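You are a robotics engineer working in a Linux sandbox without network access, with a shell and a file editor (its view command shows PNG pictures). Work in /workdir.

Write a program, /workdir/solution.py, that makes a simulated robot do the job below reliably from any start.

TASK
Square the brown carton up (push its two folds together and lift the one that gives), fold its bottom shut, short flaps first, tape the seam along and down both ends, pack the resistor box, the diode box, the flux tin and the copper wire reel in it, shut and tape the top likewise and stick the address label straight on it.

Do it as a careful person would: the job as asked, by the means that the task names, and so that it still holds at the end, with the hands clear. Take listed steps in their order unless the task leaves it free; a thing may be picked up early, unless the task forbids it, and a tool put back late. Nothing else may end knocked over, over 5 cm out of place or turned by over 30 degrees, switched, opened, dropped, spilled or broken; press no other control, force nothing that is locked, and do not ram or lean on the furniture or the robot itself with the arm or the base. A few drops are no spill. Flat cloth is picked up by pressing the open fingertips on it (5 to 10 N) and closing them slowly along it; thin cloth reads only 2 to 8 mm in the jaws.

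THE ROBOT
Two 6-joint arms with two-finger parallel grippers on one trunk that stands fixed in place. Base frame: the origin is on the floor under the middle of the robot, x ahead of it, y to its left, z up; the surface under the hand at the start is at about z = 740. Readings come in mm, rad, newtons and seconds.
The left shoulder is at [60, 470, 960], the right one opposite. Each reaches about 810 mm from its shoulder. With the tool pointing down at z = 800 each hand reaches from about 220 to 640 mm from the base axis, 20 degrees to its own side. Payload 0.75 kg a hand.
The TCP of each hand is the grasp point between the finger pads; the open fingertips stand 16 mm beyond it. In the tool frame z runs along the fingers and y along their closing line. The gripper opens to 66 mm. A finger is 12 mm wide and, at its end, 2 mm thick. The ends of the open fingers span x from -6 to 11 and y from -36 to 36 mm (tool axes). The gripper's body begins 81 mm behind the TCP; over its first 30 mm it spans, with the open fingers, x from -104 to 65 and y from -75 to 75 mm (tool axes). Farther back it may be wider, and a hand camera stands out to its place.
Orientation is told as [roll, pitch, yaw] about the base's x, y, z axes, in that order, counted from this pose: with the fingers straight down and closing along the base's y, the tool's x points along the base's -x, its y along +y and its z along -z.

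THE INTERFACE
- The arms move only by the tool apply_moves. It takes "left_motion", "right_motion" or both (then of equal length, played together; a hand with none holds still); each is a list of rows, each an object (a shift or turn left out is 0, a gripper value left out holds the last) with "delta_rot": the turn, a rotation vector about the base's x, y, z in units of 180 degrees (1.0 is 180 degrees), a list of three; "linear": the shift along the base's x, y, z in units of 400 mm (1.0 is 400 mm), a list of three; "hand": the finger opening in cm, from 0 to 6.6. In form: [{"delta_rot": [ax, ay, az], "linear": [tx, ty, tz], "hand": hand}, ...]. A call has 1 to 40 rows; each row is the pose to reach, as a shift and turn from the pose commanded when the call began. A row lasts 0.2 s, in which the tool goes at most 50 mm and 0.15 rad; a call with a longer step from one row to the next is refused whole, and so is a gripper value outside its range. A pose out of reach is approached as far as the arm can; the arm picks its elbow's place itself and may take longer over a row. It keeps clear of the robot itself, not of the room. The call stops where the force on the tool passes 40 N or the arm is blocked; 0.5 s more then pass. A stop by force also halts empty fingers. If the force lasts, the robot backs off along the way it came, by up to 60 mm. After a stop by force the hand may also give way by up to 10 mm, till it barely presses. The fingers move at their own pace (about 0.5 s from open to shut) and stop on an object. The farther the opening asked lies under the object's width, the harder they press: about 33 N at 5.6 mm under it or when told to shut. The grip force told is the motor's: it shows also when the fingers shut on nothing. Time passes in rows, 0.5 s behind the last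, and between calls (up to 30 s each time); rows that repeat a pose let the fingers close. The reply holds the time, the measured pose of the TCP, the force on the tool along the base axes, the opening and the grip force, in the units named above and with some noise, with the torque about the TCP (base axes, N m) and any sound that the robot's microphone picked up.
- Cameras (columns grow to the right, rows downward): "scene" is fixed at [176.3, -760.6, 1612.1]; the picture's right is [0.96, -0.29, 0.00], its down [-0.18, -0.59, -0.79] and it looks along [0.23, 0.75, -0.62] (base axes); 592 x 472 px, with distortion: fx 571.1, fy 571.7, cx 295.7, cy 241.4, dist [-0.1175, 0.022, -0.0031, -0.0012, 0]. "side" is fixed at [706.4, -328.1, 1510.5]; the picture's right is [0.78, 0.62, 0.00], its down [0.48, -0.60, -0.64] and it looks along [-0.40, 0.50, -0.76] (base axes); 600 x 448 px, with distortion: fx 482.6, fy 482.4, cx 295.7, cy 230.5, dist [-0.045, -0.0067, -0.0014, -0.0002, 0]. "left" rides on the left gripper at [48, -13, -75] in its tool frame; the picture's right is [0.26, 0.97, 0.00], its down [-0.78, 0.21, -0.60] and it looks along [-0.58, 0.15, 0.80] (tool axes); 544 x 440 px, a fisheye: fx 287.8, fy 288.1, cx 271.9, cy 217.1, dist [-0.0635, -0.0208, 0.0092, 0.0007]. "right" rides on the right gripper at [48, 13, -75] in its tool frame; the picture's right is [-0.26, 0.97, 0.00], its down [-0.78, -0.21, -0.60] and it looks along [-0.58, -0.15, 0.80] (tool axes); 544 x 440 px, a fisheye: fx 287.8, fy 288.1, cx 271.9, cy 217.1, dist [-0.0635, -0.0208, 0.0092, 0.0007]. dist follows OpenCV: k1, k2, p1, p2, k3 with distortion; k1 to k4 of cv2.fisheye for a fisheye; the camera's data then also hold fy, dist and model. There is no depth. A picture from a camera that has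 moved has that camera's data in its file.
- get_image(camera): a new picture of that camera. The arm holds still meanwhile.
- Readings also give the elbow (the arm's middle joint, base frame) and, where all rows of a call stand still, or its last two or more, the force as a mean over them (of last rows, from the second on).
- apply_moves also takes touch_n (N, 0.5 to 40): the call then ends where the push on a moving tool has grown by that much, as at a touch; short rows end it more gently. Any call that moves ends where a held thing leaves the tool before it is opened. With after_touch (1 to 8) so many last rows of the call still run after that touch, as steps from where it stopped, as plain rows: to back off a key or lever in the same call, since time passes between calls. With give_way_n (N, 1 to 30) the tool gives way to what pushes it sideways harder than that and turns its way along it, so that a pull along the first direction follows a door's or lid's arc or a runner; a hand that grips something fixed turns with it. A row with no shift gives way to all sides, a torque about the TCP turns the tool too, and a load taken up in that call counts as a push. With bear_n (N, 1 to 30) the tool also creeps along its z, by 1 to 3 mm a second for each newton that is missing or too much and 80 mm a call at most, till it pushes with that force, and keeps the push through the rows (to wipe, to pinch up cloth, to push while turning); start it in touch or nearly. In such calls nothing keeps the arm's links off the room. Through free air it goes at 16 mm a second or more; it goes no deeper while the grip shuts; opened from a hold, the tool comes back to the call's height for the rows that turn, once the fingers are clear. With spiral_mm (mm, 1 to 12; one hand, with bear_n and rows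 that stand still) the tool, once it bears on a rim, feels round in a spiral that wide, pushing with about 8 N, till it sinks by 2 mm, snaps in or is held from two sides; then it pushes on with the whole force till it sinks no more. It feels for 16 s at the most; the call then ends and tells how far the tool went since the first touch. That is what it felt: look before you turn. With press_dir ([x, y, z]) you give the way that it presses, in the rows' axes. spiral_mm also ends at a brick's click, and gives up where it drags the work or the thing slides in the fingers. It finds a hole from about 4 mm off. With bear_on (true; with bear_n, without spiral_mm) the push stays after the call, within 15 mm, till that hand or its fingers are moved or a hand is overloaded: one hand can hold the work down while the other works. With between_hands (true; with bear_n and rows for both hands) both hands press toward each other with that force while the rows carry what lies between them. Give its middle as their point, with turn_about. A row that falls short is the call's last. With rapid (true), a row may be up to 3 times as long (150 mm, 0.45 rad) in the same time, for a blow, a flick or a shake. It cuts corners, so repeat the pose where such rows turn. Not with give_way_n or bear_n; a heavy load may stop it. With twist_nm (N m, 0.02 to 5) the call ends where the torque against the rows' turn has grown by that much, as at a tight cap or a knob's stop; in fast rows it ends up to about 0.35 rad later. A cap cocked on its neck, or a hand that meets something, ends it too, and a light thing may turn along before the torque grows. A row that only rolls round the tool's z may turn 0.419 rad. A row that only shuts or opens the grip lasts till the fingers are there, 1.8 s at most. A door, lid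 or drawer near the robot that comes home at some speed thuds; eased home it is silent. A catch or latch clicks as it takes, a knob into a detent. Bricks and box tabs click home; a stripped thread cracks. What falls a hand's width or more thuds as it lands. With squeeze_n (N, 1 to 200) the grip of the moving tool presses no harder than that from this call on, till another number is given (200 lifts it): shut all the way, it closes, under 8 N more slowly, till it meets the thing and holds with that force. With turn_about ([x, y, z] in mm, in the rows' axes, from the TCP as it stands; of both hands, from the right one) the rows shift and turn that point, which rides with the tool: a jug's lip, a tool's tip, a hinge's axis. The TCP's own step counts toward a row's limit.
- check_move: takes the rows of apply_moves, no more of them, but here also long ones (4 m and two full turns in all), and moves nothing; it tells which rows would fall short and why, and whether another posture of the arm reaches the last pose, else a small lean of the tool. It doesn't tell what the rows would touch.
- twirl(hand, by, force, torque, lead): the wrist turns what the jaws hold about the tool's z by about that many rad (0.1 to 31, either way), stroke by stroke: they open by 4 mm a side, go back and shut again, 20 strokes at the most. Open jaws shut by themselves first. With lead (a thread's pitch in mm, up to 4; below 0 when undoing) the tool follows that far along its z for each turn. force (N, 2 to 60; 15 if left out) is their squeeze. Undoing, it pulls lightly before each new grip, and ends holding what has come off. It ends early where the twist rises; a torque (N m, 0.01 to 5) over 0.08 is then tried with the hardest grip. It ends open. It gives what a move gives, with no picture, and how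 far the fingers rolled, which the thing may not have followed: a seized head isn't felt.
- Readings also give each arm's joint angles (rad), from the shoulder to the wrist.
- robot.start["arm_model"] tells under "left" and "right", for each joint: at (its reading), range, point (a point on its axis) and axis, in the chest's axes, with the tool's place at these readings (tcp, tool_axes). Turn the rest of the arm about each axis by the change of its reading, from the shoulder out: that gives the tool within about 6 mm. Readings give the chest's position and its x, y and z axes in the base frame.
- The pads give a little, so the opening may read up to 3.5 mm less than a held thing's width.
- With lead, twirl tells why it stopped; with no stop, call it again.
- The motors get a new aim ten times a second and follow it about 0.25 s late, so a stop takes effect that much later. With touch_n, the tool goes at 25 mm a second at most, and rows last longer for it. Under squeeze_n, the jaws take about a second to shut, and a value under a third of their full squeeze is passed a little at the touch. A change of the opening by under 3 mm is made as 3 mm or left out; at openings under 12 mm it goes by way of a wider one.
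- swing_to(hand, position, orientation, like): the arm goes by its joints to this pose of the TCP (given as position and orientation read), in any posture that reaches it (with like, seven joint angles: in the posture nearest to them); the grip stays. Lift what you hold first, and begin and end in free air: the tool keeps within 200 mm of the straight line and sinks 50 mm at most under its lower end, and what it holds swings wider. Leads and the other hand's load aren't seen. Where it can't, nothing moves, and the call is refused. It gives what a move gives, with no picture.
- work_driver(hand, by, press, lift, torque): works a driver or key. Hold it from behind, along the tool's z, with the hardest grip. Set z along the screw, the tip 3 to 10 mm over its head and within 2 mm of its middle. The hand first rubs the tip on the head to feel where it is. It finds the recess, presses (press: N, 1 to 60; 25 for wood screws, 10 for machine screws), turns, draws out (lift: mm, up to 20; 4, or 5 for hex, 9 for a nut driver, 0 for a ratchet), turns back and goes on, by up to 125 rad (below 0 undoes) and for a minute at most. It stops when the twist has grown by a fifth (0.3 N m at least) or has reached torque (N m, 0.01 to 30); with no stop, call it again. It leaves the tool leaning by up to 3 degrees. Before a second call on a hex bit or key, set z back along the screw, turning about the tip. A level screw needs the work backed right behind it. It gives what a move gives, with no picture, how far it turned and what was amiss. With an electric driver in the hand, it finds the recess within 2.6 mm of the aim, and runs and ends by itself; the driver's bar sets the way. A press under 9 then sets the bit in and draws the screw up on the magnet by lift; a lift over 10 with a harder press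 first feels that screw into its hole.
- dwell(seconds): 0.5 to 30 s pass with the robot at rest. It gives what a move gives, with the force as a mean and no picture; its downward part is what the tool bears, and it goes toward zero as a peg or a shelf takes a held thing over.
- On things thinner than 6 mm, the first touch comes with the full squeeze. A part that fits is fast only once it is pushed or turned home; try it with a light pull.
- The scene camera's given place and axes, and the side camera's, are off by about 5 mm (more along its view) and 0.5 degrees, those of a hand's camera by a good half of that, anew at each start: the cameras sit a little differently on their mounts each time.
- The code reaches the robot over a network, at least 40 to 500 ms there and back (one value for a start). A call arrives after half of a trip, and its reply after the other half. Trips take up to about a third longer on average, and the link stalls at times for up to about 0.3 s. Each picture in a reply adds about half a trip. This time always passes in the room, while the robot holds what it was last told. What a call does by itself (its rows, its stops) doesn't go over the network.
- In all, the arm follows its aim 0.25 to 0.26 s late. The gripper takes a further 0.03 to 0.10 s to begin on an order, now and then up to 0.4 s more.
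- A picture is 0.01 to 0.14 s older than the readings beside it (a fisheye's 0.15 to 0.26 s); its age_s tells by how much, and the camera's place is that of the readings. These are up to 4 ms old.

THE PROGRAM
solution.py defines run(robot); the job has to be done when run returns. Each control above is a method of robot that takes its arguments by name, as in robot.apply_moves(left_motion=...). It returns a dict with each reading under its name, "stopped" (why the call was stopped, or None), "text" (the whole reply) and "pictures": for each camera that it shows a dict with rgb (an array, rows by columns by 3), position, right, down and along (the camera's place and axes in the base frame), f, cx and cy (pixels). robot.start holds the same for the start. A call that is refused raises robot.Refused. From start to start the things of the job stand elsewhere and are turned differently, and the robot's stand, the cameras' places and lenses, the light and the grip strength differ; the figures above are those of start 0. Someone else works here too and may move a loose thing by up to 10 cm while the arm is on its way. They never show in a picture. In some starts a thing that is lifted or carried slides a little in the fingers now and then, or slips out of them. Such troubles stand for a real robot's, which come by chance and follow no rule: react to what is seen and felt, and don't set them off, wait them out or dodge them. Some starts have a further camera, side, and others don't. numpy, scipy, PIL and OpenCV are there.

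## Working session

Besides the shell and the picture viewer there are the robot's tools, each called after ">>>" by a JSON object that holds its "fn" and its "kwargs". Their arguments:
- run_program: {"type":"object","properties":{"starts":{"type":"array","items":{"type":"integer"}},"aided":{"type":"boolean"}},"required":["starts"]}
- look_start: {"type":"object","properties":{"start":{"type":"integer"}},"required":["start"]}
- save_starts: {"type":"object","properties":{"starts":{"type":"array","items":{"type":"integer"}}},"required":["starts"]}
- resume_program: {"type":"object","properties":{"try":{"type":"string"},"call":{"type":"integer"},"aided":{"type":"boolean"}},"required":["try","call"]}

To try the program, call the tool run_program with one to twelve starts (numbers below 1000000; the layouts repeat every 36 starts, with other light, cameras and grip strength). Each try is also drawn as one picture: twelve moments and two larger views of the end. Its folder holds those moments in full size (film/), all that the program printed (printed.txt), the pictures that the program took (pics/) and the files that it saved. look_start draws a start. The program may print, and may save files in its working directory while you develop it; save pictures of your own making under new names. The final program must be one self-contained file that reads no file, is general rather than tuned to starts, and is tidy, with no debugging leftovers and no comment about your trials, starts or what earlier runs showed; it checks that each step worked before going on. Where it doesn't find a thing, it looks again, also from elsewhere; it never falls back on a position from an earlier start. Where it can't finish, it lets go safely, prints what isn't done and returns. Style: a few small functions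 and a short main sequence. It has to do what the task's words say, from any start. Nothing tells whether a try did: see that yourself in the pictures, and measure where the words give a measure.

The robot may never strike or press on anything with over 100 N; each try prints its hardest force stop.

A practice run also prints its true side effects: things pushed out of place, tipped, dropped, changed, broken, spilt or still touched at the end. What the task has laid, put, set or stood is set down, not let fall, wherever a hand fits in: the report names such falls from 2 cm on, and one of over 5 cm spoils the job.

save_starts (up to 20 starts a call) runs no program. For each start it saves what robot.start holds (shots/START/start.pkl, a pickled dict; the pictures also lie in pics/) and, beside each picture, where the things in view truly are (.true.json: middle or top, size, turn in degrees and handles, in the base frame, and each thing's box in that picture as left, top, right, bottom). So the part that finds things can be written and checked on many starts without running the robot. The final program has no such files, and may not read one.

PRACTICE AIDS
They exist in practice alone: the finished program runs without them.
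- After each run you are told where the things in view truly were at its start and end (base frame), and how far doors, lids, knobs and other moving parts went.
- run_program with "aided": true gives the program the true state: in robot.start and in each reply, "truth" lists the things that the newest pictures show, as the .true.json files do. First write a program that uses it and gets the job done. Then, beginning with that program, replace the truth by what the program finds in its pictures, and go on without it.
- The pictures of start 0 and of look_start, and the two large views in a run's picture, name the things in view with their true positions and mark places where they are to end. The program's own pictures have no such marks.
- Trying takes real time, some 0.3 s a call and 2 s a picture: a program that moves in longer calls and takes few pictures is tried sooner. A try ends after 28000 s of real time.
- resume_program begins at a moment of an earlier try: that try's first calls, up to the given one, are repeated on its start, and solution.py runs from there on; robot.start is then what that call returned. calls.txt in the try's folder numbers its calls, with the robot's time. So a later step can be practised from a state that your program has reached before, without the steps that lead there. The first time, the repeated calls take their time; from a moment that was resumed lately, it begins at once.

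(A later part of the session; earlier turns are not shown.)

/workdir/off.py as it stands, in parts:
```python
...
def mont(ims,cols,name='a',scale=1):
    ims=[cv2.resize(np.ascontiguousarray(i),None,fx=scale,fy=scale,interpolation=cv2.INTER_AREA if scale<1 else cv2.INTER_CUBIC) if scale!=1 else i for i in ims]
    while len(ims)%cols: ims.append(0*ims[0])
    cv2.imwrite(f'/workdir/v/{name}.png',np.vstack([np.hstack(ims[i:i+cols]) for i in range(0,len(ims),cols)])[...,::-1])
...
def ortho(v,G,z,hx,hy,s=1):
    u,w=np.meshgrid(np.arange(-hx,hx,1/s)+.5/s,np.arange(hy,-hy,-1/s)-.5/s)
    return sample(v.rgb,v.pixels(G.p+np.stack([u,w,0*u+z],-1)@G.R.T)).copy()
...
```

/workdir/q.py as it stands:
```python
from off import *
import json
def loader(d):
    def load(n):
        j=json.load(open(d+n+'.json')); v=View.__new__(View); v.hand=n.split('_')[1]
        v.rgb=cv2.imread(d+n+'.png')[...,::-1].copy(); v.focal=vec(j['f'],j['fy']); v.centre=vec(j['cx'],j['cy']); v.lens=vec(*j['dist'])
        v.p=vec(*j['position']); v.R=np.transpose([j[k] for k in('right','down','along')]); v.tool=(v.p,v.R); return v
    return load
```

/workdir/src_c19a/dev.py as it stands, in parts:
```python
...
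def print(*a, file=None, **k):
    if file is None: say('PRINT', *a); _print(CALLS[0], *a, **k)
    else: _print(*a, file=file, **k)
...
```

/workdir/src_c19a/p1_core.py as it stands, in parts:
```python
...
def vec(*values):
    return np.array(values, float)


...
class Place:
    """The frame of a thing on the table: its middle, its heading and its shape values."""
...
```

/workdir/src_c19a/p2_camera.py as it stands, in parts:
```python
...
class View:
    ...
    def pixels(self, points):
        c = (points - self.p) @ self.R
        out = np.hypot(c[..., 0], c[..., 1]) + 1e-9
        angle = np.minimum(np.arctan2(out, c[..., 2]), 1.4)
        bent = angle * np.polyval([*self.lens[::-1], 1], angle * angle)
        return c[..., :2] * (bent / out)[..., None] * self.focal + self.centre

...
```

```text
truly, at the start (base frame, mm): resistor box middle [314.0, 34.0, 755.0], turned -155.0 degrees; brown carton inside top [334.0, 362.0, 818.0], turned -82.0 degrees; diode box middle [443.0, 73.0, 754.0], turned -96.0 degrees; flux tin middle [428.0, -26.0, 753.0], turned 62.0 degrees; copper wire reel middle [306.0, -54.0, 756.0], turned 167.0 degrees; address label middle [555.0, 65.0, 815.0], turned -79.0 degrees; brown carton left bottom flap middle [289.0, 391.0, 748.0], turned to 0.0 degrees (shut 90.0, open 0.0); brown carton front bottom flap middle [290.0, 355.0, 742.0], turned to 0.0 degrees (shut 90.0, open 0.0); brown carton left wall middle [373.0, 403.0, 748.0], turned to 2.0 degrees (shut 90.0, open 0.0); brown carton left top flap middle [457.0, 415.0, 748.0], turned to 0.0 degrees (shut 90.0, open 0.0); brown carton front top flap middle [466.0, 380.0, 742.0], turned to 0.0 degrees (shut 90.0, open 0.0); brown carton back bottom flap middle [311.0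, 207.0, 751.0], turned to 0.0 degrees (shut 90.0, open 0.0); red tape gun middle [424.0, 594.0, 769.0], turned -4.0 degrees; brown carton back wall middle [399.0, 219.0, 751.0], turned to 178.0 degrees (shut 90.0, open 0.0); brown carton right bottom flap middle [320.0, 173.0, 744.0], turned to -0.0 degrees (shut 90.0, open 0.0); wiring chart middle [687.0, -340.0, 894.0], turned -90.0 degrees
truly, at the end (base frame, mm): brown carton middle [424.0, 125.0, 792.0], turned -146.0 degrees; resistor box middle [373.0, 148.0, 761.0], turned -53.0 degrees; brown carton inside top [382.0, 189.0, 748.0], turned -146.0 degrees; diode box middle [427.0, 171.0, 760.0], turned 126.0 degrees; flux tin middle [321.0, 200.0, 760.0], turned 177.0 degrees; copper wire reel middle [372.0, 235.0, 762.0], turned -80.0 degrees; address label middle [398.0, 161.0, 845.0], turned -56.0 degrees; green banana plug middle [298.0, -175.0, 746.0], turned 90.0 degrees; red banana plug middle [360.0, -177.0, 746.0], turned 90.0 degrees; brown carton back top flap middle [355.0, 218.0, 843.0], turned to 90.2 degrees (shut 90.0, open 0.0); black banana plug middle [329.0, -142.0, 746.0], turned 90.0 degrees; brown carton left top flap middle [441.0, 227.0, 834.0], turned to 97.1 degrees (shut 90.0, open 0.0); yellow banana plug middle [422.0, -173.0, 746.0], turned 90.0 degrees; blue banana plug middle [391.0, -139.0, 746.0], turned 90.0 degrees; brown carton back wall middle [334.0, 249.0, 792.0], turned to 92.6 degrees (shut 90.0, open 0.0); brown carton left wall middle [472.0, 250.0, 792.0], turned to 87.4 degrees (shut 90.0, open 0.0)
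truly, parts that move: brown carton left bottom flap turns from 90 (shut) to 0 (open) degrees: 0 at the start, 0 to 164.3 on the way, 89.7 at the end; brown carton front bottom flap turns from 90 (shut) to 0 (open) degrees: 0 at the start, -1.5 to 90.5 on the way, 90 at the end; brown carton left wall turns from 90 (shut) to 0 (open) degrees: 2 at the start, 2 to 135 on the way, 87.4 at the end; brown carton left top flap turns from 90 (shut) to 0 (open) degrees: 0 at the start, -7.2 to 163.6 on the way, 97.1 at the end; brown carton front top flap turns from 90 (shut) to 0 (open) degrees: 0 at the start, -94.6 to 90.5 on the way, 90.5 at the end; brown carton back bottom flap turns from 90 (shut) to 0 (open) degrees: 0 at the start, -7 to 90.6 on the way, 90 at the end; brown carton back wall turns from 90 (shut) to 0 (open) degrees: 178 at the start, 45 to 178 on the way, 92.6 at the end; brown carton right bottom flap turns from 90 (shut) to 0 (open) degrees: -0 at the start, -0 to 164.3 on the way, 89.7 at the end

start 4047: the program ran to its end; ended at 1578 s after 800 calls; force stops 0; side effects: none; picture: runs/125_start4047/film.png
truly, at the start (base frame, mm): resistor box middle [300.0, -3.0, 755.0], turned 63.0 degrees; brown carton inside top [414.0, 323.0, 818.0], turned -98.0 degrees; diode box middle [398.0, -7.0, 754.0], turned -88.0 degrees; flux tin middle [393.0, -95.0, 753.0], turned 74.0 degrees; copper wire reel middle [286.0, -109.0, 756.0], turned -88.0 degrees; address label middle [504.0, -41.0, 815.0], turned -86.0 degrees; brown carton left wall middle [464.0, 351.0, 748.0], turned to 2.0 degrees (shut 90.0, open 0.0); brown carton left bottom flap middle [380.0, 364.0, 748.0], turned to 0.0 degrees (shut 90.0, open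 0.0); brown carton front bottom flap middle [371.0, 330.0, 742.0], turned to 0.0 degrees (shut 90.0, open 0.0); brown carton left top flap middle [548.0, 339.0, 748.0], turned to 0.0 degrees (shut 90.0, open 0.0); red tape gun middle [437.0, 544.0, 769.0], turned -1.0 degrees; brown carton front top flap middle [546.0, 304.0, 742.0], turned to 0.0 degrees (shut 90.0, open 0.0); brown carton back wall middle [437.0, 168.0, 751.0], turned to 178.0 degrees (shut 90.0, open 0.0); brown carton back bottom flap middle [349.0, 181.0, 751.0], turned to 0.0 degrees (shut 90.0, open 0.0); wiring chart middle [637.0, -390.0, 894.0], turned -90.0 degrees; brown carton back top flap middle [524.0, 155.0, 751.0], turned to 0.0 degrees (shut 90.0, open 0.0)
truly, at the end (base frame, mm): brown carton middle [417.0, 124.0, 792.0], turned -146.0 degrees; resistor box middle [363.0, 141.0, 762.0], turned 124.0 degrees; brown carton inside top [374.0, 188.0, 748.0], turned -146.0 degrees; diode box middle [417.0, 168.0, 760.0], turned -55.0 degrees; flux tin middle [314.0, 197.0, 760.0], turned -115.0 degrees; copper wire reel middle [362.0, 230.0, 762.0], turned 142.0 degrees; address label middle [388.0, 160.0, 845.0], turned -55.0 degrees; red banana plug middle [310.0, -227.0, 746.0], turned 90.0 degrees; green banana plug middle [248.0, -225.0, 746.0], turned 90.0 degrees; black banana plug middle [279.0, -192.0, 746.0], turned 90.0 degrees; yellow banana plug middle [372.0, -223.0, 746.0], turned 90.0 degrees; blue banana plug middle [341.0, -189.0, 746.0], turned 90.0 degrees; brown carton back top flap middle [348.0, 216.0, 843.0], turned to 90.2 degrees (shut 90.0, open 0.0); brown carton left top flap middle [434.0, 225.0, 834.0], turned to 98.0 degrees (shut 90.0, open 0.0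); brown carton back wall middle [326.0, 248.0, 792.0], turned to 92.6 degrees (shut 90.0, open 0.0); red tape gun middle [435.0, 542.0, 769.0], turned -1.0 degrees
truly, parts that move: brown carton left wall turns from 90 (shut) to 0 (open) degrees: 2 at the start, 2 to 135 on the way, 87.4 at the end; brown carton left bottom flap turns from 90 (shut) to 0 (open) degrees: 0 at the start, 0 to 165.9 on the way, 89.7 at the end; brown carton front bottom flap turns from 90 (shut) to 0 (open) degrees: 0 at the start, -1.5 to 90.6 on the way, 90 at the end; brown carton left top flap turns from 90 (shut) to 0 (open) degrees: 0 at the start, -5.4 to 163.4 on the way, 98 at the end; brown carton front top flap turns from 90 (shut) to 0 (open) degrees: 0 at the start, -93.7 to 90.5 on the way, 90.5 at the end; brown carton back wall turns from 90 (shut) to 0 (open) degrees: 178 at the start, 45 to 178 on the way, 92.6 at the end; brown carton back bottom flap turns from 90 (shut) to 0 (open) degrees: 0 at the start, -6.5 to 90.5 on the way, 90 at the end; brown carton back top flap turns from 90 (shut) to 0 (open) degrees: 0 at the start, -95.5 to 90.5 on the way, 90.2 at the end

start 4048: the program ran to its end; ended at 1600 s after 826 calls; force stops 0; side effects: none; picture: runs/125_start4048/film.png
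truly, at the start (base frame, mm): resistor box middle [337.0, 94.0, 755.0], turned -112.0 degrees; brown carton inside top [427.0, 410.0, 818.0], turned -100.0 degrees; diode box middle [450.0, 80.0, 754.0], turned 122.0 degrees; flux tin middle [446.0, -62.0, 753.0], turned 159.0 degrees; copper wire reel middle [327.0, -61.0, 756.0], turned -68.0 degrees; address label middle [561.0, -16.0, 815.0], turned -116.0 degrees; brown carton left bottom flap middle [393.0, 451.0, 748.0], turned to 0.0 degrees (shut 90.0, open 0.0); brown carton front bottom flap middle [383.0, 417.0, 742.0], turned to 0.0 degrees (shut 90.0, open 0.0); brown carton left wall middle [477.0, 436.0, 748.0], turned to 2.0 degrees (shut 90.0, open 0.0); red tape gun middle [445.0, 603.0, 769.0], turned -1.0 degrees; brown carton left top flap middle [561.0, 422.0, 748.0], turned to 0.0 degrees (shut 90.0, open 0.0); brown carton front top flap middle [558.0, 386.0, 742.0], turned to 0.0 degrees (shut 90.0, open 0.0); brown carton back bottom flap middle [357.0, 270.0, 751.0], turned to 0.0 degrees (shut 90.0, open 0.0); brown carton back wall middle [445.0, 254.0, 751.0], turned to 178.0 degrees (shut 90.0, open 0.0); brown carton right bottom flap middle [355.0, 235.0, 744.0], turned to -0.0 degrees (shut 90.0, open 0.0); brown carton right wall middle [438.0, 219.0, 744.0], turned to 2.0 degrees (shut 90.0, open 0.0)
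truly, at the end (base frame, mm): brown carton middle [416.0, 123.0, 792.0], turned -146.0 degrees; resistor box middle [366.0, 145.0, 761.0], turned -53.0 degrees; brown carton inside top [373.0, 187.0, 748.0], turned -146.0 degrees; diode box middle [419.0, 168.0, 760.0], turned 126.0 degrees; flux tin middle [314.0, 192.0, 760.0], turned -39.0 degrees; copper wire reel middle [363.0, 229.0, 762.0], turned 176.0 degrees; address label middle [389.0, 156.0, 845.0], turned -56.0 degrees; green banana plug middle [298.0, -175.0, 746.0], turned 90.0 degrees; red banana plug middle [360.0, -177.0, 746.0], turned 90.0 degrees; brown carton back top flap middle [346.0, 215.0, 843.0], turned to 90.2 degrees (shut 90.0, open 0.0); black banana plug middle [329.0, -142.0, 746.0], turned 90.0 degrees; yellow banana plug middle [422.0, -173.0, 746.0], turned 90.0 degrees; blue banana plug middle [391.0, -139.0, 746.0], turned 90.0 degrees; brown carton left top flap middle [433.0, 225.0, 833.0], turned to 99.9 degrees (shut 90.0, open 0.0); brown carton back wall middle [325.0, 247.0, 792.0], turned to 92.6 degrees (shut 90.0, open 0.0); brown carton left wall middle [463.0, 248.0, 792.0], turned to 87.4 degrees (shut 90.0, open 0.0)
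truly, parts that move: brown carton left bottom flap turns from 90 (shut) to 0 (open) degrees: 0 at the start, 0 to 166.8 on the way, 89.7 at the end; brown carton front bottom flap turns from 90 (shut) to 0 (open) degrees: 0 at the start, -2.5 to 90.6 on the way, 90 at the end; brown carton left wall turns from 90 (shut) to 0 (open) degrees: 2 at the start, 2 to 135 on the way, 87.4 at the end; brown carton left top flap turns from 90 (shut) to 0 (open) degrees: 0 at the start, -9.3 to 165.4 on the way, 99.9 at the end; brown carton front top flap turns from 90 (shut) to 0 (open) degrees: 0 at the start, -100 to 90.6 on the way, 90.6 at the end; brown carton back bottom flap turns from 90 (shut) to 0 (open) degrees: 0 at the start, -8.4 to 90.6 on the way, 90 at the end; brown carton back wall turns from 90 (shut) to 0 (open) degrees: 178 at the start, 45 to 178 on the way, 92.6 at the end; brown carton right bottom flap turns from 90 (shut) to 0 (open) degrees: -0 at the start, -0 to 167.9 on the way, 89.7 at the end

start 4049: the program ran to its end; ended at 1654 s after 864 calls; force stops 0; side effects: none; picture: runs/125_start4049/film.png
truly, at the start (base frame, mm): resistor box middle [407.0, 38.0, 755.0], turned -97.0 degrees; brown carton inside top [458.0, 343.0, 818.0], turned -87.0 degrees; diode box middle [493.0, 31.0, 754.0], turned 30.0 degrees; flux tin middle [467.0, -61.0, 753.0], turned -115.0 degrees; copper wire reel middle [352.0, -97.0, 756.0], turned -175.0 degrees; address label middle [610.0, -43.0, 815.0], turned -72.0 degrees; brown carton back bottom flap middle [421.0, 191.0, 751.0], turned to 0.0 degrees (shut 90.0, open 0.0); brown carton front bottom flap middle [414.0, 341.0, 742.0], turned to 0.0 degrees (shut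 90.0, open 0.0); brown carton left bottom flap middle [416.0, 376.0, 748.0], turned to 0.0 degrees (shut 90.0, open 0.0); brown carton back wall middle [510.0, 195.0, 751.0], turned to 178.0 degrees (shut 90.0, open 0.0); brown carton left wall middle [501.0, 380.0, 748.0], turned to 2.0 degrees (shut 90.0, open 0.0); brown carton right wall middle [511.0, 160.0, 744.0], turned to 2.0 degrees (shut 90.0, open 0.0); wiring chart middle [738.0, -390.0, 894.0], turned -90.0 degrees; brown carton back top flap middle [598.0, 199.0, 751.0], turned to 0.0 degrees (shut 90.0, open 0.0); brown carton left top flap middle [586.0, 384.0, 748.0], turned to 0.0 degrees (shut 90.0, open 0.0); brown carton front top flap middle [592.0, 349.0, 742.0], turned to 0.0 degrees (shut 90.0, open 0.0)
truly, at the end (base frame, mm): brown carton middle [423.0, 129.0, 792.0], turned -145.0 degrees; resistor box middle [371.0, 148.0, 761.0], turned -54.0 degrees; brown carton inside top [379.0, 192.0, 748.0], turned -145.0 degrees; diode box middle [427.0, 175.0, 760.0], turned 127.0 degrees; copper wire reel middle [368.0, 233.0, 762.0], turned 25.0 degrees; address label middle [396.0, 165.0, 845.0], turned -55.0 degrees; green banana plug middle [348.0, -224.0, 746.0], turned 90.0 degrees; black banana plug middle [379.0, -191.0, 746.0], turned 90.0 degrees; red banana plug middle [410.0, -226.0, 746.0], turned 90.0 degrees; brown carton back top flap middle [352.0, 220.0, 843.0], turned to 90.2 degrees (shut 90.0, open 0.0); brown carton left top flap middle [439.0, 231.0, 834.0], turned to 97.3 degrees (shut 90.0, open 0.0); blue banana plug middle [441.0, -188.0, 746.0], turned 90.0 degrees; brown carton back wall middle [331.0, 252.0, 792.0], turned to 92.5 degrees (shut 90.0, open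 0.0); yellow banana plug middle [472.0, -222.0, 746.0], turned 90.0 degrees; brown carton front top flap middle [401.0, 160.0, 843.0], turned to 90.5 degrees (shut 90.0, open 0.0); brown carton left wall middle [469.0, 254.0, 792.0], turned to 87.5 degrees (shut 90.0, open 0.0)
truly, parts that move: brown carton back bottom flap turns from 90 (shut) to 0 (open) degrees: 0 at the start, -7.7 to 90.6 on the way, 90 at the end; brown carton front bottom flap turns from 90 (shut) to 0 (open) degrees: 0 at the start, -2.4 to 90.5 on the way, 90 at the end; brown carton left bottom flap turns from 90 (shut) to 0 (open) degrees: 0 at the start, 0 to 164.6 on the way, 89.7 at the end; brown carton back wall turns from 90 (shut) to 0 (open) degrees: 178 at the start, 45 to 178 on the way, 92.5 at the end; brown carton left wall turns from 90 (shut) to 0 (open) degrees: 2 at the start, 2 to 135 on the way, 87.5 at the end; brown carton right wall turns from 90 (shut) to 0 (open) degrees: 2 at the start, 2 to 135 on the way, 87.5 at the end; brown carton back top flap turns from 90 (shut) to 0 (open) degrees: 0 at the start, -95.5 to 90.5 on the way, 90.2 at the end; brown carton left top flap turns from 90 (shut) to 0 (open) degrees: 0 at the start, -9.4 to 162.9 on the way, 97.3 at the end
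pack the goods: it is not in the fingers

start 4050: the program ran to its end; ended at 1920 s after 863 calls; force stops 1, the hardest at 40 N; side effects: none; picture: runs/125_start4050/film.png
truly, at the start (base frame, mm): resistor box middle [325.0, 7.0, 755.0], turned -105.0 degrees; brown carton inside top [364.0, 343.0, 818.0], turned -98.0 degrees; diode box middle [444.0, 5.0, 754.0], turned 0.0 degrees; flux tin middle [417.0, -90.0, 753.0], turned -132.0 degrees; copper wire reel middle [336.0, -118.0, 756.0], turned -172.0 degrees; address label middle [542.0, -64.0, 815.0], turned -73.0 degrees; brown carton left wall middle [413.0, 372.0, 748.0], turned to 2.0 degrees (shut 90.0, open 0.0); brown carton left bottom flap middle [329.0, 383.0, 748.0], turned to 0.0 degrees (shut 90.0, open 0.0); brown carton front bottom flap middle [320.0, 349.0, 742.0], turned to 0.0 degrees (shut 90.0, open 0.0); brown carton left top flap middle [497.0, 360.0, 748.0], turned to 0.0 degrees (shut 90.0, open 0.0); brown carton front top flap middle [496.0, 324.0, 742.0], turned to 0.0 degrees (shut 90.0, open 0.0); brown carton back wall middle [387.0, 188.0, 751.0], turned to 178.0 degrees (shut 90.0, open 0.0); brown carton back bottom flap middle [299.0, 201.0, 751.0], turned to 0.0 degrees (shut 90.0, open 0.0); brown carton back top flap middle [475.0, 176.0, 751.0], turned to 0.0 degrees (shut 90.0, open 0.0); brown carton right wall middle [382.0, 153.0, 744.0], turned to 2.0 degrees (shut 90.0, open 0.0); brown carton right bottom flap middle [298.0, 165.0, 744.0], turned to -0.0 degrees (shut 90.0, open 0.0)
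truly, at the end (base frame, mm): brown carton middle [414.0, 122.0, 792.0], turned -147.0 degrees; resistor box middle [364.0, 142.0, 761.0], turned -55.0 degrees; brown carton inside top [372.0, 186.0, 748.0], turned -147.0 degrees; diode box middle [414.0, 167.0, 760.0], turned -54.0 degrees; flux tin middle [311.0, 197.0, 760.0], turned 35.0 degrees; copper wire reel middle [358.0, 232.0, 762.0], turned 16.0 degrees; address label middle [387.0, 158.0, 845.0], turned -56.0 degrees; green banana plug middle [298.0, -225.0, 746.0], turned 90.0 degrees; red banana plug middle [360.0, -227.0, 746.0], turned 90.0 degrees; black banana plug middle [329.0, -192.0, 746.0], turned 90.0 degrees; brown carton back top flap middle [345.0, 215.0, 843.0], turned to 90.2 degrees (shut 90.0, open 0.0); blue banana plug middle [391.0, -189.0, 746.0], turned 90.0 degrees; yellow banana plug middle [422.0, -223.0, 746.0], turned 90.0 degrees; brown carton left top flap middle [432.0, 224.0, 834.0], turned to 98.2 degrees (shut 90.0, open 0.0); brown carton back wall middle [324.0, 247.0, 792.0], turned to 92.6 degrees (shut 90.0, open 0.0); brown carton front top flap middle [393.0, 154.0, 843.0], turned to 90.5 degrees (shut 90.0, open 0.0)
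truly, parts that move: brown carton left wall turns from 90 (shut) to 0 (open) degrees: 2 at the start, 2 to 135 on the way, 87.4 at the end; brown carton left bottom flap turns from 90 (shut) to 0 (open) degrees: 0 at the start, 0 to 164.7 on the way, 89.7 at the end; brown carton front bottom flap turns from 90 (shut) to 0 (open) degrees: 0 at the start, -1.5 to 90.5 on the way, 90 at the end; brown carton left top flap turns from 90 (shut) to 0 (open) degrees: 0 at the start, -5.5 to 164 on the way, 98.2 at the end; brown carton front top flap turns from 90 (shut) to 0 (open) degrees: 0 at the start, -96.7 to 90.5 on the way, 90.5 at the end; brown carton back wall turns from 90 (shut) to 0 (open) degrees: 178 at the start, 45 to 178 on the way, 92.6 at the end; brown carton back bottom flap turns from 90 (shut) to 0 (open) degrees: 0 at the start, -8 to 90.6 on the way, 90 at the end; brown carton back top flap turns from 90 (shut) to 0 (open) degrees: 0 at the start, -97.2 to 90.5 on the way, 90.2 at the end
square the carton up: stopped in row 7 (right hand): the force on the tool passed its limit at 40 N (the readings are from after the stop); the commanded pose is now the measured one
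pack the goods: it is not in the fingers

start 4051: the program ran to its end; ended at 1749 s after 873 calls; force stops 0; side effects: none; picture: runs/125_start4051/film.png
truly, at the start (base frame, mm): resistor box middle [322.0, 27.0, 755.0], turned -10.0 degrees; brown carton inside top [393.0, 340.0, 818.0], turned -87.0 degrees; diode box middle [448.0, 18.0, 754.0], turned -138.0 degrees; flux tin middle [478.0, -74.0, 753.0], turned -55.0 degrees; copper wire reel middle [348.0, -57.0, 756.0], turned 129.0 degrees; address label middle [589.0, -52.0, 815.0], turned -71.0 degrees; brown carton left bottom flap middle [351.0, 374.0, 748.0], turned to 0.0 degrees (shut 90.0, open 0.0); brown carton front bottom flap middle [349.0, 338.0, 742.0], turned to 0.0 degrees (shut 90.0, open 0.0); brown carton left wall middle [436.0, 377.0, 748.0], turned to 2.0 degrees (shut 90.0, open 0.0); brown carton back bottom flap middle [356.0, 189.0, 751.0], turned to 0.0 degrees (shut 90.0, open 0.0); black banana plug middle [329.0, -192.0, 746.0], turned 90.0 degrees; brown carton right bottom flap middle [361.0, 154.0, 744.0], turned to -0.0 degrees (shut 90.0, open 0.0); brown carton back wall middle [445.0, 193.0, 751.0], turned to 178.0 degrees (shut 90.0, open 0.0); brown carton left top flap middle [521.0, 381.0, 748.0], turned to 0.0 degrees (shut 90.0, open 0.0); red tape gun middle [428.0, 538.0, 769.0], turned -1.0 degrees; blue banana plug middle [391.0, -189.0, 746.0], turned 90.0 degrees
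truly, at the end (base frame, mm): brown carton middle [422.0, 118.0, 792.0], turned -147.0 degrees; resistor box middle [372.0, 138.0, 761.0], turned -56.0 degrees; diode box middle [420.0, 165.0, 760.0], turned -54.0 degrees; flux tin middle [318.0, 188.0, 760.0], turned 89.0 degrees; copper wire reel middle [367.0, 224.0, 762.0], turned -117.0 degrees; address label middle [395.0, 152.0, 845.0], turned -57.0 degrees; green banana plug middle [298.0, -225.0, 746.0], turned 90.0 degrees; red banana plug middle [360.0, -227.0, 746.0], turned 90.0 degrees; black banana plug middle [329.0, -192.0, 746.0], turned 90.0 degrees; blue banana plug middle [391.0, -189.0, 746.0], turned 90.0 degrees; brown carton back top flap middle [353.0, 211.0, 843.0], turned to 90.2 degrees (shut 90.0, open 0.0); yellow banana plug middle [422.0, -223.0, 746.0], turned 90.0 degrees; brown carton left top flap middle [440.0, 220.0, 834.0], turned to 98.0 degrees (shut 90.0, open 0.0); brown carton back wall middle [332.0, 243.0, 792.0], turned to 92.5 degrees (shut 90.0, open 0.0); red tape gun middle [430.0, 537.0, 769.0], turned -1.0 degrees; brown carton left wall middle [471.0, 242.0, 792.0], turned to 87.5 degrees (shut 90.0, open 0.0)
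truly, parts that move: brown carton left bottom flap turns from 90 (shut) to 0 (open) degrees: 0 at the start, 0 to 163 on the way, 89.7 at the end; brown carton front bottom flap turns from 90 (shut) to 0 (open) degrees: 0 at the start, -1.5 to 90.5 on the way, 90 at the end; brown carton left wall turns from 90 (shut) to 0 (open) degrees: 2 at the start, 2 to 135 on the way, 87.5 at the end; brown carton back bottom flap turns from 90 (shut) to 0 (open) degrees: 0 at the start, -7.5 to 90.6 on the way, 90 at the end; brown carton right bottom flap turns from 90 (shut) to 0 (open) degrees: -0 at the start, -0 to 167.4 on the way, 89.7 at the end; brown carton back wall turns from 90 (shut) to 0 (open) degrees: 178 at the start, 45 to 178 on the way, 92.5 at the end; brown carton left top flap turns from 90 (shut) to 0 (open) degrees: 0 at the start, -8.8 to 167.8 on the way, 98 at the end; brown carton right wall turns from 90 (shut) to 0 (open) degrees: 2 at the start, 2 to 135 on the way, 87.5 at the end

start 4052: the program ran to its end; ended at 1727 s after 780 calls; force stops 0; side effects: none; picture: runs/125_start4052/film.png
truly, at the start (base frame, mm): resistor box middle [341.0, 6.0, 755.0], turned -85.0 degrees; brown carton inside top [356.0, 352.0, 818.0], turned -91.0 degrees; diode box middle [430.0, -1.0, 754.0], turned 12.0 degrees; flux tin middle [426.0, -81.0, 753.0], turned 2.0 degrees; copper wire reel middle [338.0, -101.0, 756.0], turned 170.0 degrees; address label middle [549.0, 13.0, 815.0], turned -102.0 degrees; brown carton right bottom flap middle [313.0, 168.0, 744.0], turned to -0.0 degrees (shut 90.0, open 0.0); brown carton back bottom flap middle [310.0, 203.0, 751.0], turned to 0.0 degrees (shut 90.0, open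 0.0); brown carton left wall middle [402.0, 386.0, 748.0], turned to 2.0 degrees (shut 90.0, open 0.0); brown carton left bottom flap middle [317.0, 388.0, 748.0], turned to 0.0 degrees (shut 90.0, open 0.0); red tape gun middle [439.0, 549.0, 769.0], turned -1.0 degrees; brown carton back wall middle [399.0, 201.0, 751.0], turned to 178.0 degrees (shut 90.0, open 0.0); brown carton front bottom flap middle [312.0, 353.0, 742.0], turned to 0.0 degrees (shut 90.0, open 0.0); brown carton left top flap middle [486.0, 385.0, 748.0], turned to 0.0 degrees (shut 90.0, open 0.0); black banana plug middle [329.0, -191.0, 746.0], turned 90.0 degrees; brown carton front top flap middle [490.0, 350.0, 742.0], turned to 0.0 degrees (shut 90.0, open 0.0)
truly, at the end (base frame, mm): brown carton middle [421.0, 121.0, 792.0], turned -147.0 degrees; resistor box middle [370.0, 141.0, 761.0], turned -55.0 degrees; brown carton inside top [378.0, 185.0, 748.0], turned -147.0 degrees; diode box middle [423.0, 166.0, 760.0], turned -54.0 degrees; flux tin middle [313.0, 196.0, 760.0], turned 162.0 degrees; copper wire reel middle [366.0, 229.0, 762.0], turned 27.0 degrees; address label middle [395.0, 157.0, 845.0], turned -56.0 degrees; green banana plug middle [298.0, -224.0, 746.0], turned 90.0 degrees; red banana plug middle [360.0, -226.0, 746.0], turned 90.0 degrees; black banana plug middle [329.0, -191.0, 746.0], turned 90.0 degrees; blue banana plug middle [391.0, -188.0, 746.0], turned 90.0 degrees; brown carton back top flap middle [352.0, 214.0, 843.0], turned to 90.2 degrees (shut 90.0, open 0.0); yellow banana plug middle [422.0, -222.0, 746.0], turned 90.0 degrees; brown carton left top flap middle [438.0, 223.0, 835.0], turned to 95.8 degrees (shut 90.0, open 0.0);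 brown carton back wall middle [331.0, 246.0, 792.0], turned to 92.6 degrees (shut 90.0, open 0.0); red tape gun middle [434.0, 546.0, 769.0], turned -3.0 degrees
truly, parts that move: brown carton right bottom flap turns from 90 (shut) to 0 (open) degrees: -0 at the start, -0 to 168.8 on the way, 89.7 at the end; brown carton back bottom flap turns from 90 (shut) to 0 (open) degrees: 0 at the start, -6.6 to 90.6 on the way, 90 at the end; brown carton left wall turns from 90 (shut) to 0 (open) degrees: 2 at the start, 2 to 135 on the way, 87.4 at the end; brown carton left bottom flap turns from 90 (shut) to 0 (open) degrees: 0 at the start, 0 to 164.3 on the way, 89.7 at the end; brown carton back wall turns from 90 (shut) to 0 (open) degrees: 178 at the start, 45 to 178 on the way, 92.6 at the end; brown carton front bottom flap turns from 90 (shut) to 0 (open) degrees: 0 at the start, -1.5 to 90.5 on the way, 90 at the end; brown carton left top flap turns from 90 (shut) to 0 (open) degrees: 0 at the start, -4.7 to 160 on the way, 95.8 at the end; brown carton front top flap turns from 90 (shut) to 0 (open) degrees: 0 at the start, -93.1 to 90.5 on the way, 90.5 at the end

start 4053: the program ran to its end; ended at 2152 s after 905 calls; force stops 1, the hardest at 40 N; side effects: none; picture: runs/125_start4053/film.png
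truly, at the start (base frame, mm): resistor box middle [304.0, 42.0, 755.0], turned -77.0 degrees; brown carton inside top [454.0, 350.0, 818.0], turned -116.0 degrees; diode box middle [466.0, -55.0, 754.0], turned 100.0 degrees; flux tin middle [580.0, 101.0, 753.0], turned 154.0 degrees; copper wire reel middle [313.0, -117.0, 756.0], turned 109.0 degrees; address label middle [560.0, -24.0, 815.0], turned -110.0 degrees; blue banana plug middle [391.0, -188.0, 746.0], turned 90.0 degrees; black banana plug middle [329.0, -191.0, 746.0], turned 90.0 degrees; brown carton front bottom flap middle [414.0, 369.0, 742.0], turned to 0.0 degrees (shut 90.0, open 0.0); brown carton back bottom flap middle [350.0, 234.0, 751.0], turned to 0.0 degrees (shut 90.0, open 0.0); brown carton left bottom flap middle [433.0, 399.0, 748.0], turned to 0.0 degrees (shut 90.0, open 0.0); red banana plug middle [360.0, -226.0, 746.0], turned 90.0 degrees; green banana plug middle [298.0, -224.0, 746.0], turned 90.0 degrees; yellow banana plug middle [422.0, -222.0, 746.0], turned 90.0 degrees; brown carton right bottom flap middle [338.0, 200.0, 744.0], turned to -0.0 degrees (shut 90.0, open 0.0); label feeder middle [584.0, -33.0, 777.0], turned -110.0 degrees
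truly, at the end (base frame, mm): brown carton middle [423.0, 123.0, 792.0], turned -145.0 degrees; resistor box middle [373.0, 143.0, 761.0], turned -53.0 degrees; brown carton inside top [379.0, 186.0, 748.0], turned -145.0 degrees; diode box middle [421.0, 169.0, 760.0], turned -54.0 degrees; flux tin middle [318.0, 190.0, 760.0], turned -76.0 degrees; copper wire reel middle [368.0, 229.0, 762.0], turned -34.0 degrees; address label middle [394.0, 159.0, 845.0], turned -54.0 degrees; green banana plug middle [298.0, -224.0, 746.0], turned 90.0 degrees; red banana plug middle [360.0, -226.0, 746.0], turned 90.0 degrees; black banana plug middle [329.0, -191.0, 746.0], turned 90.0 degrees; brown carton back top flap middle [353.0, 214.0, 843.0], turned to 90.1 degrees (shut 90.0, open 0.0); blue banana plug middle [392.0, -190.0, 746.0], turned 25.0 degrees; yellow banana plug middle [422.0, -222.0, 746.0], turned 90.0 degrees; brown carton left top flap middle [439.0, 225.0, 832.0], turned to 100.8 degrees (shut 90.0, open 0.0); brown carton back wall middle [331.0, 246.0, 792.0], turned to 92.2 degrees (shut 90.0, open 0.0); brown carton left wall middle [469.0, 248.0, 792.0], turned to 87.8 degrees (shut 90.0, open 0.0)
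truly, parts that move: brown carton front bottom flap turns from 90 (shut) to 0 (open) degrees: 0 at the start, -0.2 to 90.6 on the way, 90 at the end; brown carton back bottom flap turns from 90 (shut) to 0 (open) degrees: 0 at the start, -8.5 to 90.6 on the way, 90 at the end; brown carton left bottom flap turns from 90 (shut) to 0 (open) degrees: 0 at the start, 0 to 164.7 on the way, 89.7 at the end; brown carton right bottom flap turns from 90 (shut) to 0 (open) degrees: -0 at the start, -0 to 165.7 on the way, 89.7 at the end; brown carton right wall turns from 90 (shut) to 0 (open) degrees: 2 at the start, 2 to 135 on the way, 87.8 at the end; brown carton right top flap turns from 90 (shut) to 0 (open) degrees: -0 at the start, -0 to 163 on the way, 95.3 at the end; brown carton back wall turns from 90 (shut) to 0 (open) degrees: 178 at the start, 45 to 178 on the way, 92.2 at the end; brown carton back top flap turns from 90 (shut) to 0 (open) degrees: 0 at the start, -98 to 90.5 on the way, 90.1 at the end
square the carton up: stopped in row 2 (right hand): the force on the tool passed its limit at 40 N (the readings are from after the stop); the commanded pose is now the measured one

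start 4054: the program ran to its end; ended at 1683 s after 825 calls; force stops 0; side effects: none; picture: runs/125_start4054/film.png
truly, at the start (base frame, mm): resistor box middle [287.0, 18.0, 755.0], turned -78.0 degrees; brown carton inside top [395.0, 345.0, 818.0], turned -90.0 degrees; diode box middle [409.0, 29.0, 754.0], turned -115.0 degrees; flux tin middle [416.0, -98.0, 753.0], turned -76.0 degrees; copper wire reel middle [320.0, -96.0, 756.0], turned -90.0 degrees; address label middle [545.0, -25.0, 815.0], turned -90.0 degrees; brown carton left bottom flap middle [355.0, 380.0, 748.0], turned to 0.0 degrees (shut 90.0, open 0.0); brown carton left wall middle [440.0, 380.0, 748.0], turned to 2.0 degrees (shut 90.0, open 0.0); red tape gun middle [444.0, 550.0, 769.0], turned 0.0 degrees; brown carton front bottom flap middle [351.0, 345.0, 742.0], turned to 0.0 degrees (shut 90.0, open 0.0); brown carton left top flap middle [525.0, 380.0, 748.0], turned to 0.0 degrees (shut 90.0, open 0.0); brown carton front top flap middle [529.0, 345.0, 742.0], turned to 0.0 degrees (shut 90.0, open 0.0); brown carton right bottom flap middle [355.0, 160.0, 744.0], turned to -0.0 degrees (shut 90.0, open 0.0); black banana plug middle [329.0, -192.0, 746.0], turned 90.0 degrees; brown carton back bottom flap middle [351.0, 195.0, 751.0], turned to 0.0 degrees (shut 90.0, open 0.0); blue banana plug middle [391.0, -189.0, 746.0], turned 90.0 degrees
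truly, at the end (base frame, mm): brown carton middle [421.0, 120.0, 792.0], turned -147.0 degrees; resistor box middle [371.0, 141.0, 761.0], turned -56.0 degrees; brown carton inside top [379.0, 185.0, 748.0], turned -147.0 degrees; diode box middle [424.0, 165.0, 760.0], turned -55.0 degrees; copper wire reel middle [369.0, 229.0, 762.0], turned 138.0 degrees; address label middle [395.0, 154.0, 845.0], turned -57.0 degrees; green banana plug middle [298.0, -225.0, 746.0], turned 90.0 degrees; red banana plug middle [360.0, -227.0, 746.0], turned 90.0 degrees; black banana plug middle [329.0, -192.0, 746.0], turned 90.0 degrees; brown carton back top flap middle [352.0, 213.0, 843.0], turned to 90.1 degrees (shut 90.0, open 0.0); blue banana plug middle [391.0, -189.0, 746.0], turned 90.0 degrees; yellow banana plug middle [422.0, -223.0, 746.0], turned 90.0 degrees; brown carton left top flap middle [438.0, 222.0, 838.0], turned to 91.4 degrees (shut 90.0, open 0.0); brown carton back wall middle [331.0, 245.0, 792.0], turned to 92.6 degrees (shut 90.0, open 0.0); red tape gun middle [441.0, 547.0, 769.0], turned 1.0 degrees; brown carton left wall middle [469.0, 244.0, 792.0], turned to 87.4 degrees (shut 90.0, open 0.0)
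truly, parts that move: brown carton left bottom flap turns from 90 (shut) to 0 (open) degrees: 0 at the start, 0 to 167.7 on the way, 89.7 at the end; brown carton left wall turns from 90 (shut) to 0 (open) degrees: 2 at the start, 2 to 135 on the way, 87.4 at the end; brown carton front bottom flap turns from 90 (shut) to 0 (open) degrees: 0 at the start, -3.2 to 90.5 on the way, 90 at the end; brown carton left top flap turns from 90 (shut) to 0 (open) degrees: 0 at the start, -8.8 to 160 on the way, 91.4 at the end; brown carton front top flap turns from 90 (shut) to 0 (open) degrees: 0 at the start, -90.5 to 90.4 on the way, 90.4 at the end; brown carton right bottom flap turns from 90 (shut) to 0 (open) degrees: -0 at the start, -0 to 168.6 on the way, 89.7 at the end; brown carton back bottom flap turns from 90 (shut) to 0 (open) degrees: 0 at the start, -6.4 to 90.6 on the way, 90 at the end; brown carton right wall turns from 90 (shut) to 0 (open) degrees: 2 at the start, 2 to 135 on the way, 87.4 at the end
```

```bash
cd /workdir; cat > endv.py <<'E'
import sys
from q import *
ims=[]
for d in sorted(glob.glob(f'runs/{sys.argv[1]}_start*')):
    f=sorted(glob.glob(d+'/pics/*_left.png'),key=lambda f:int(f.split('/')[-1].split('_')[0]))[-1]
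    a=cv2.imread(f)[...,::-1][:230,110:440]
    b=cv2.imread(d+'/film.png')[...,::-1][700:860,160:330]
    im=np.hstack([cv2.resize(a,(230,160),interpolation=cv2.INTER_AREA),b]); cv2.putText(im,d[-4:],(2,14),0,.5,(0,255,0),1); ims.append(im)
mont(ims,3)
E
python3 endv.py 125; python3 - <<'E'
from q import *
d='runs/125_start4053/pics/'; load=loader(d)
G=Place((370,-150,750),0); ims=[]
ns=sorted((f.split('/')[-1][:-4] for f in glob.glob(d+'*_right.png')),key=lambda n:int(n.split('_')[0]))
for n in ns[10:]:
    v=load(n); p=v.pixels(vec(391,-188,746))
    if 15<p[0]<530 and 12<p[1]<300 and v.R[2,2]<-.55:
        im=ortho(v,G,0,100,100,1); cv2.putText(im,n[:3],(2,14),0,.5,(0,255,0),1); ims.append(im)
print(len(ims)); mont(ims[::max(1,len(ims)//12)][:12],6,'b')
E
```

```text
9
```

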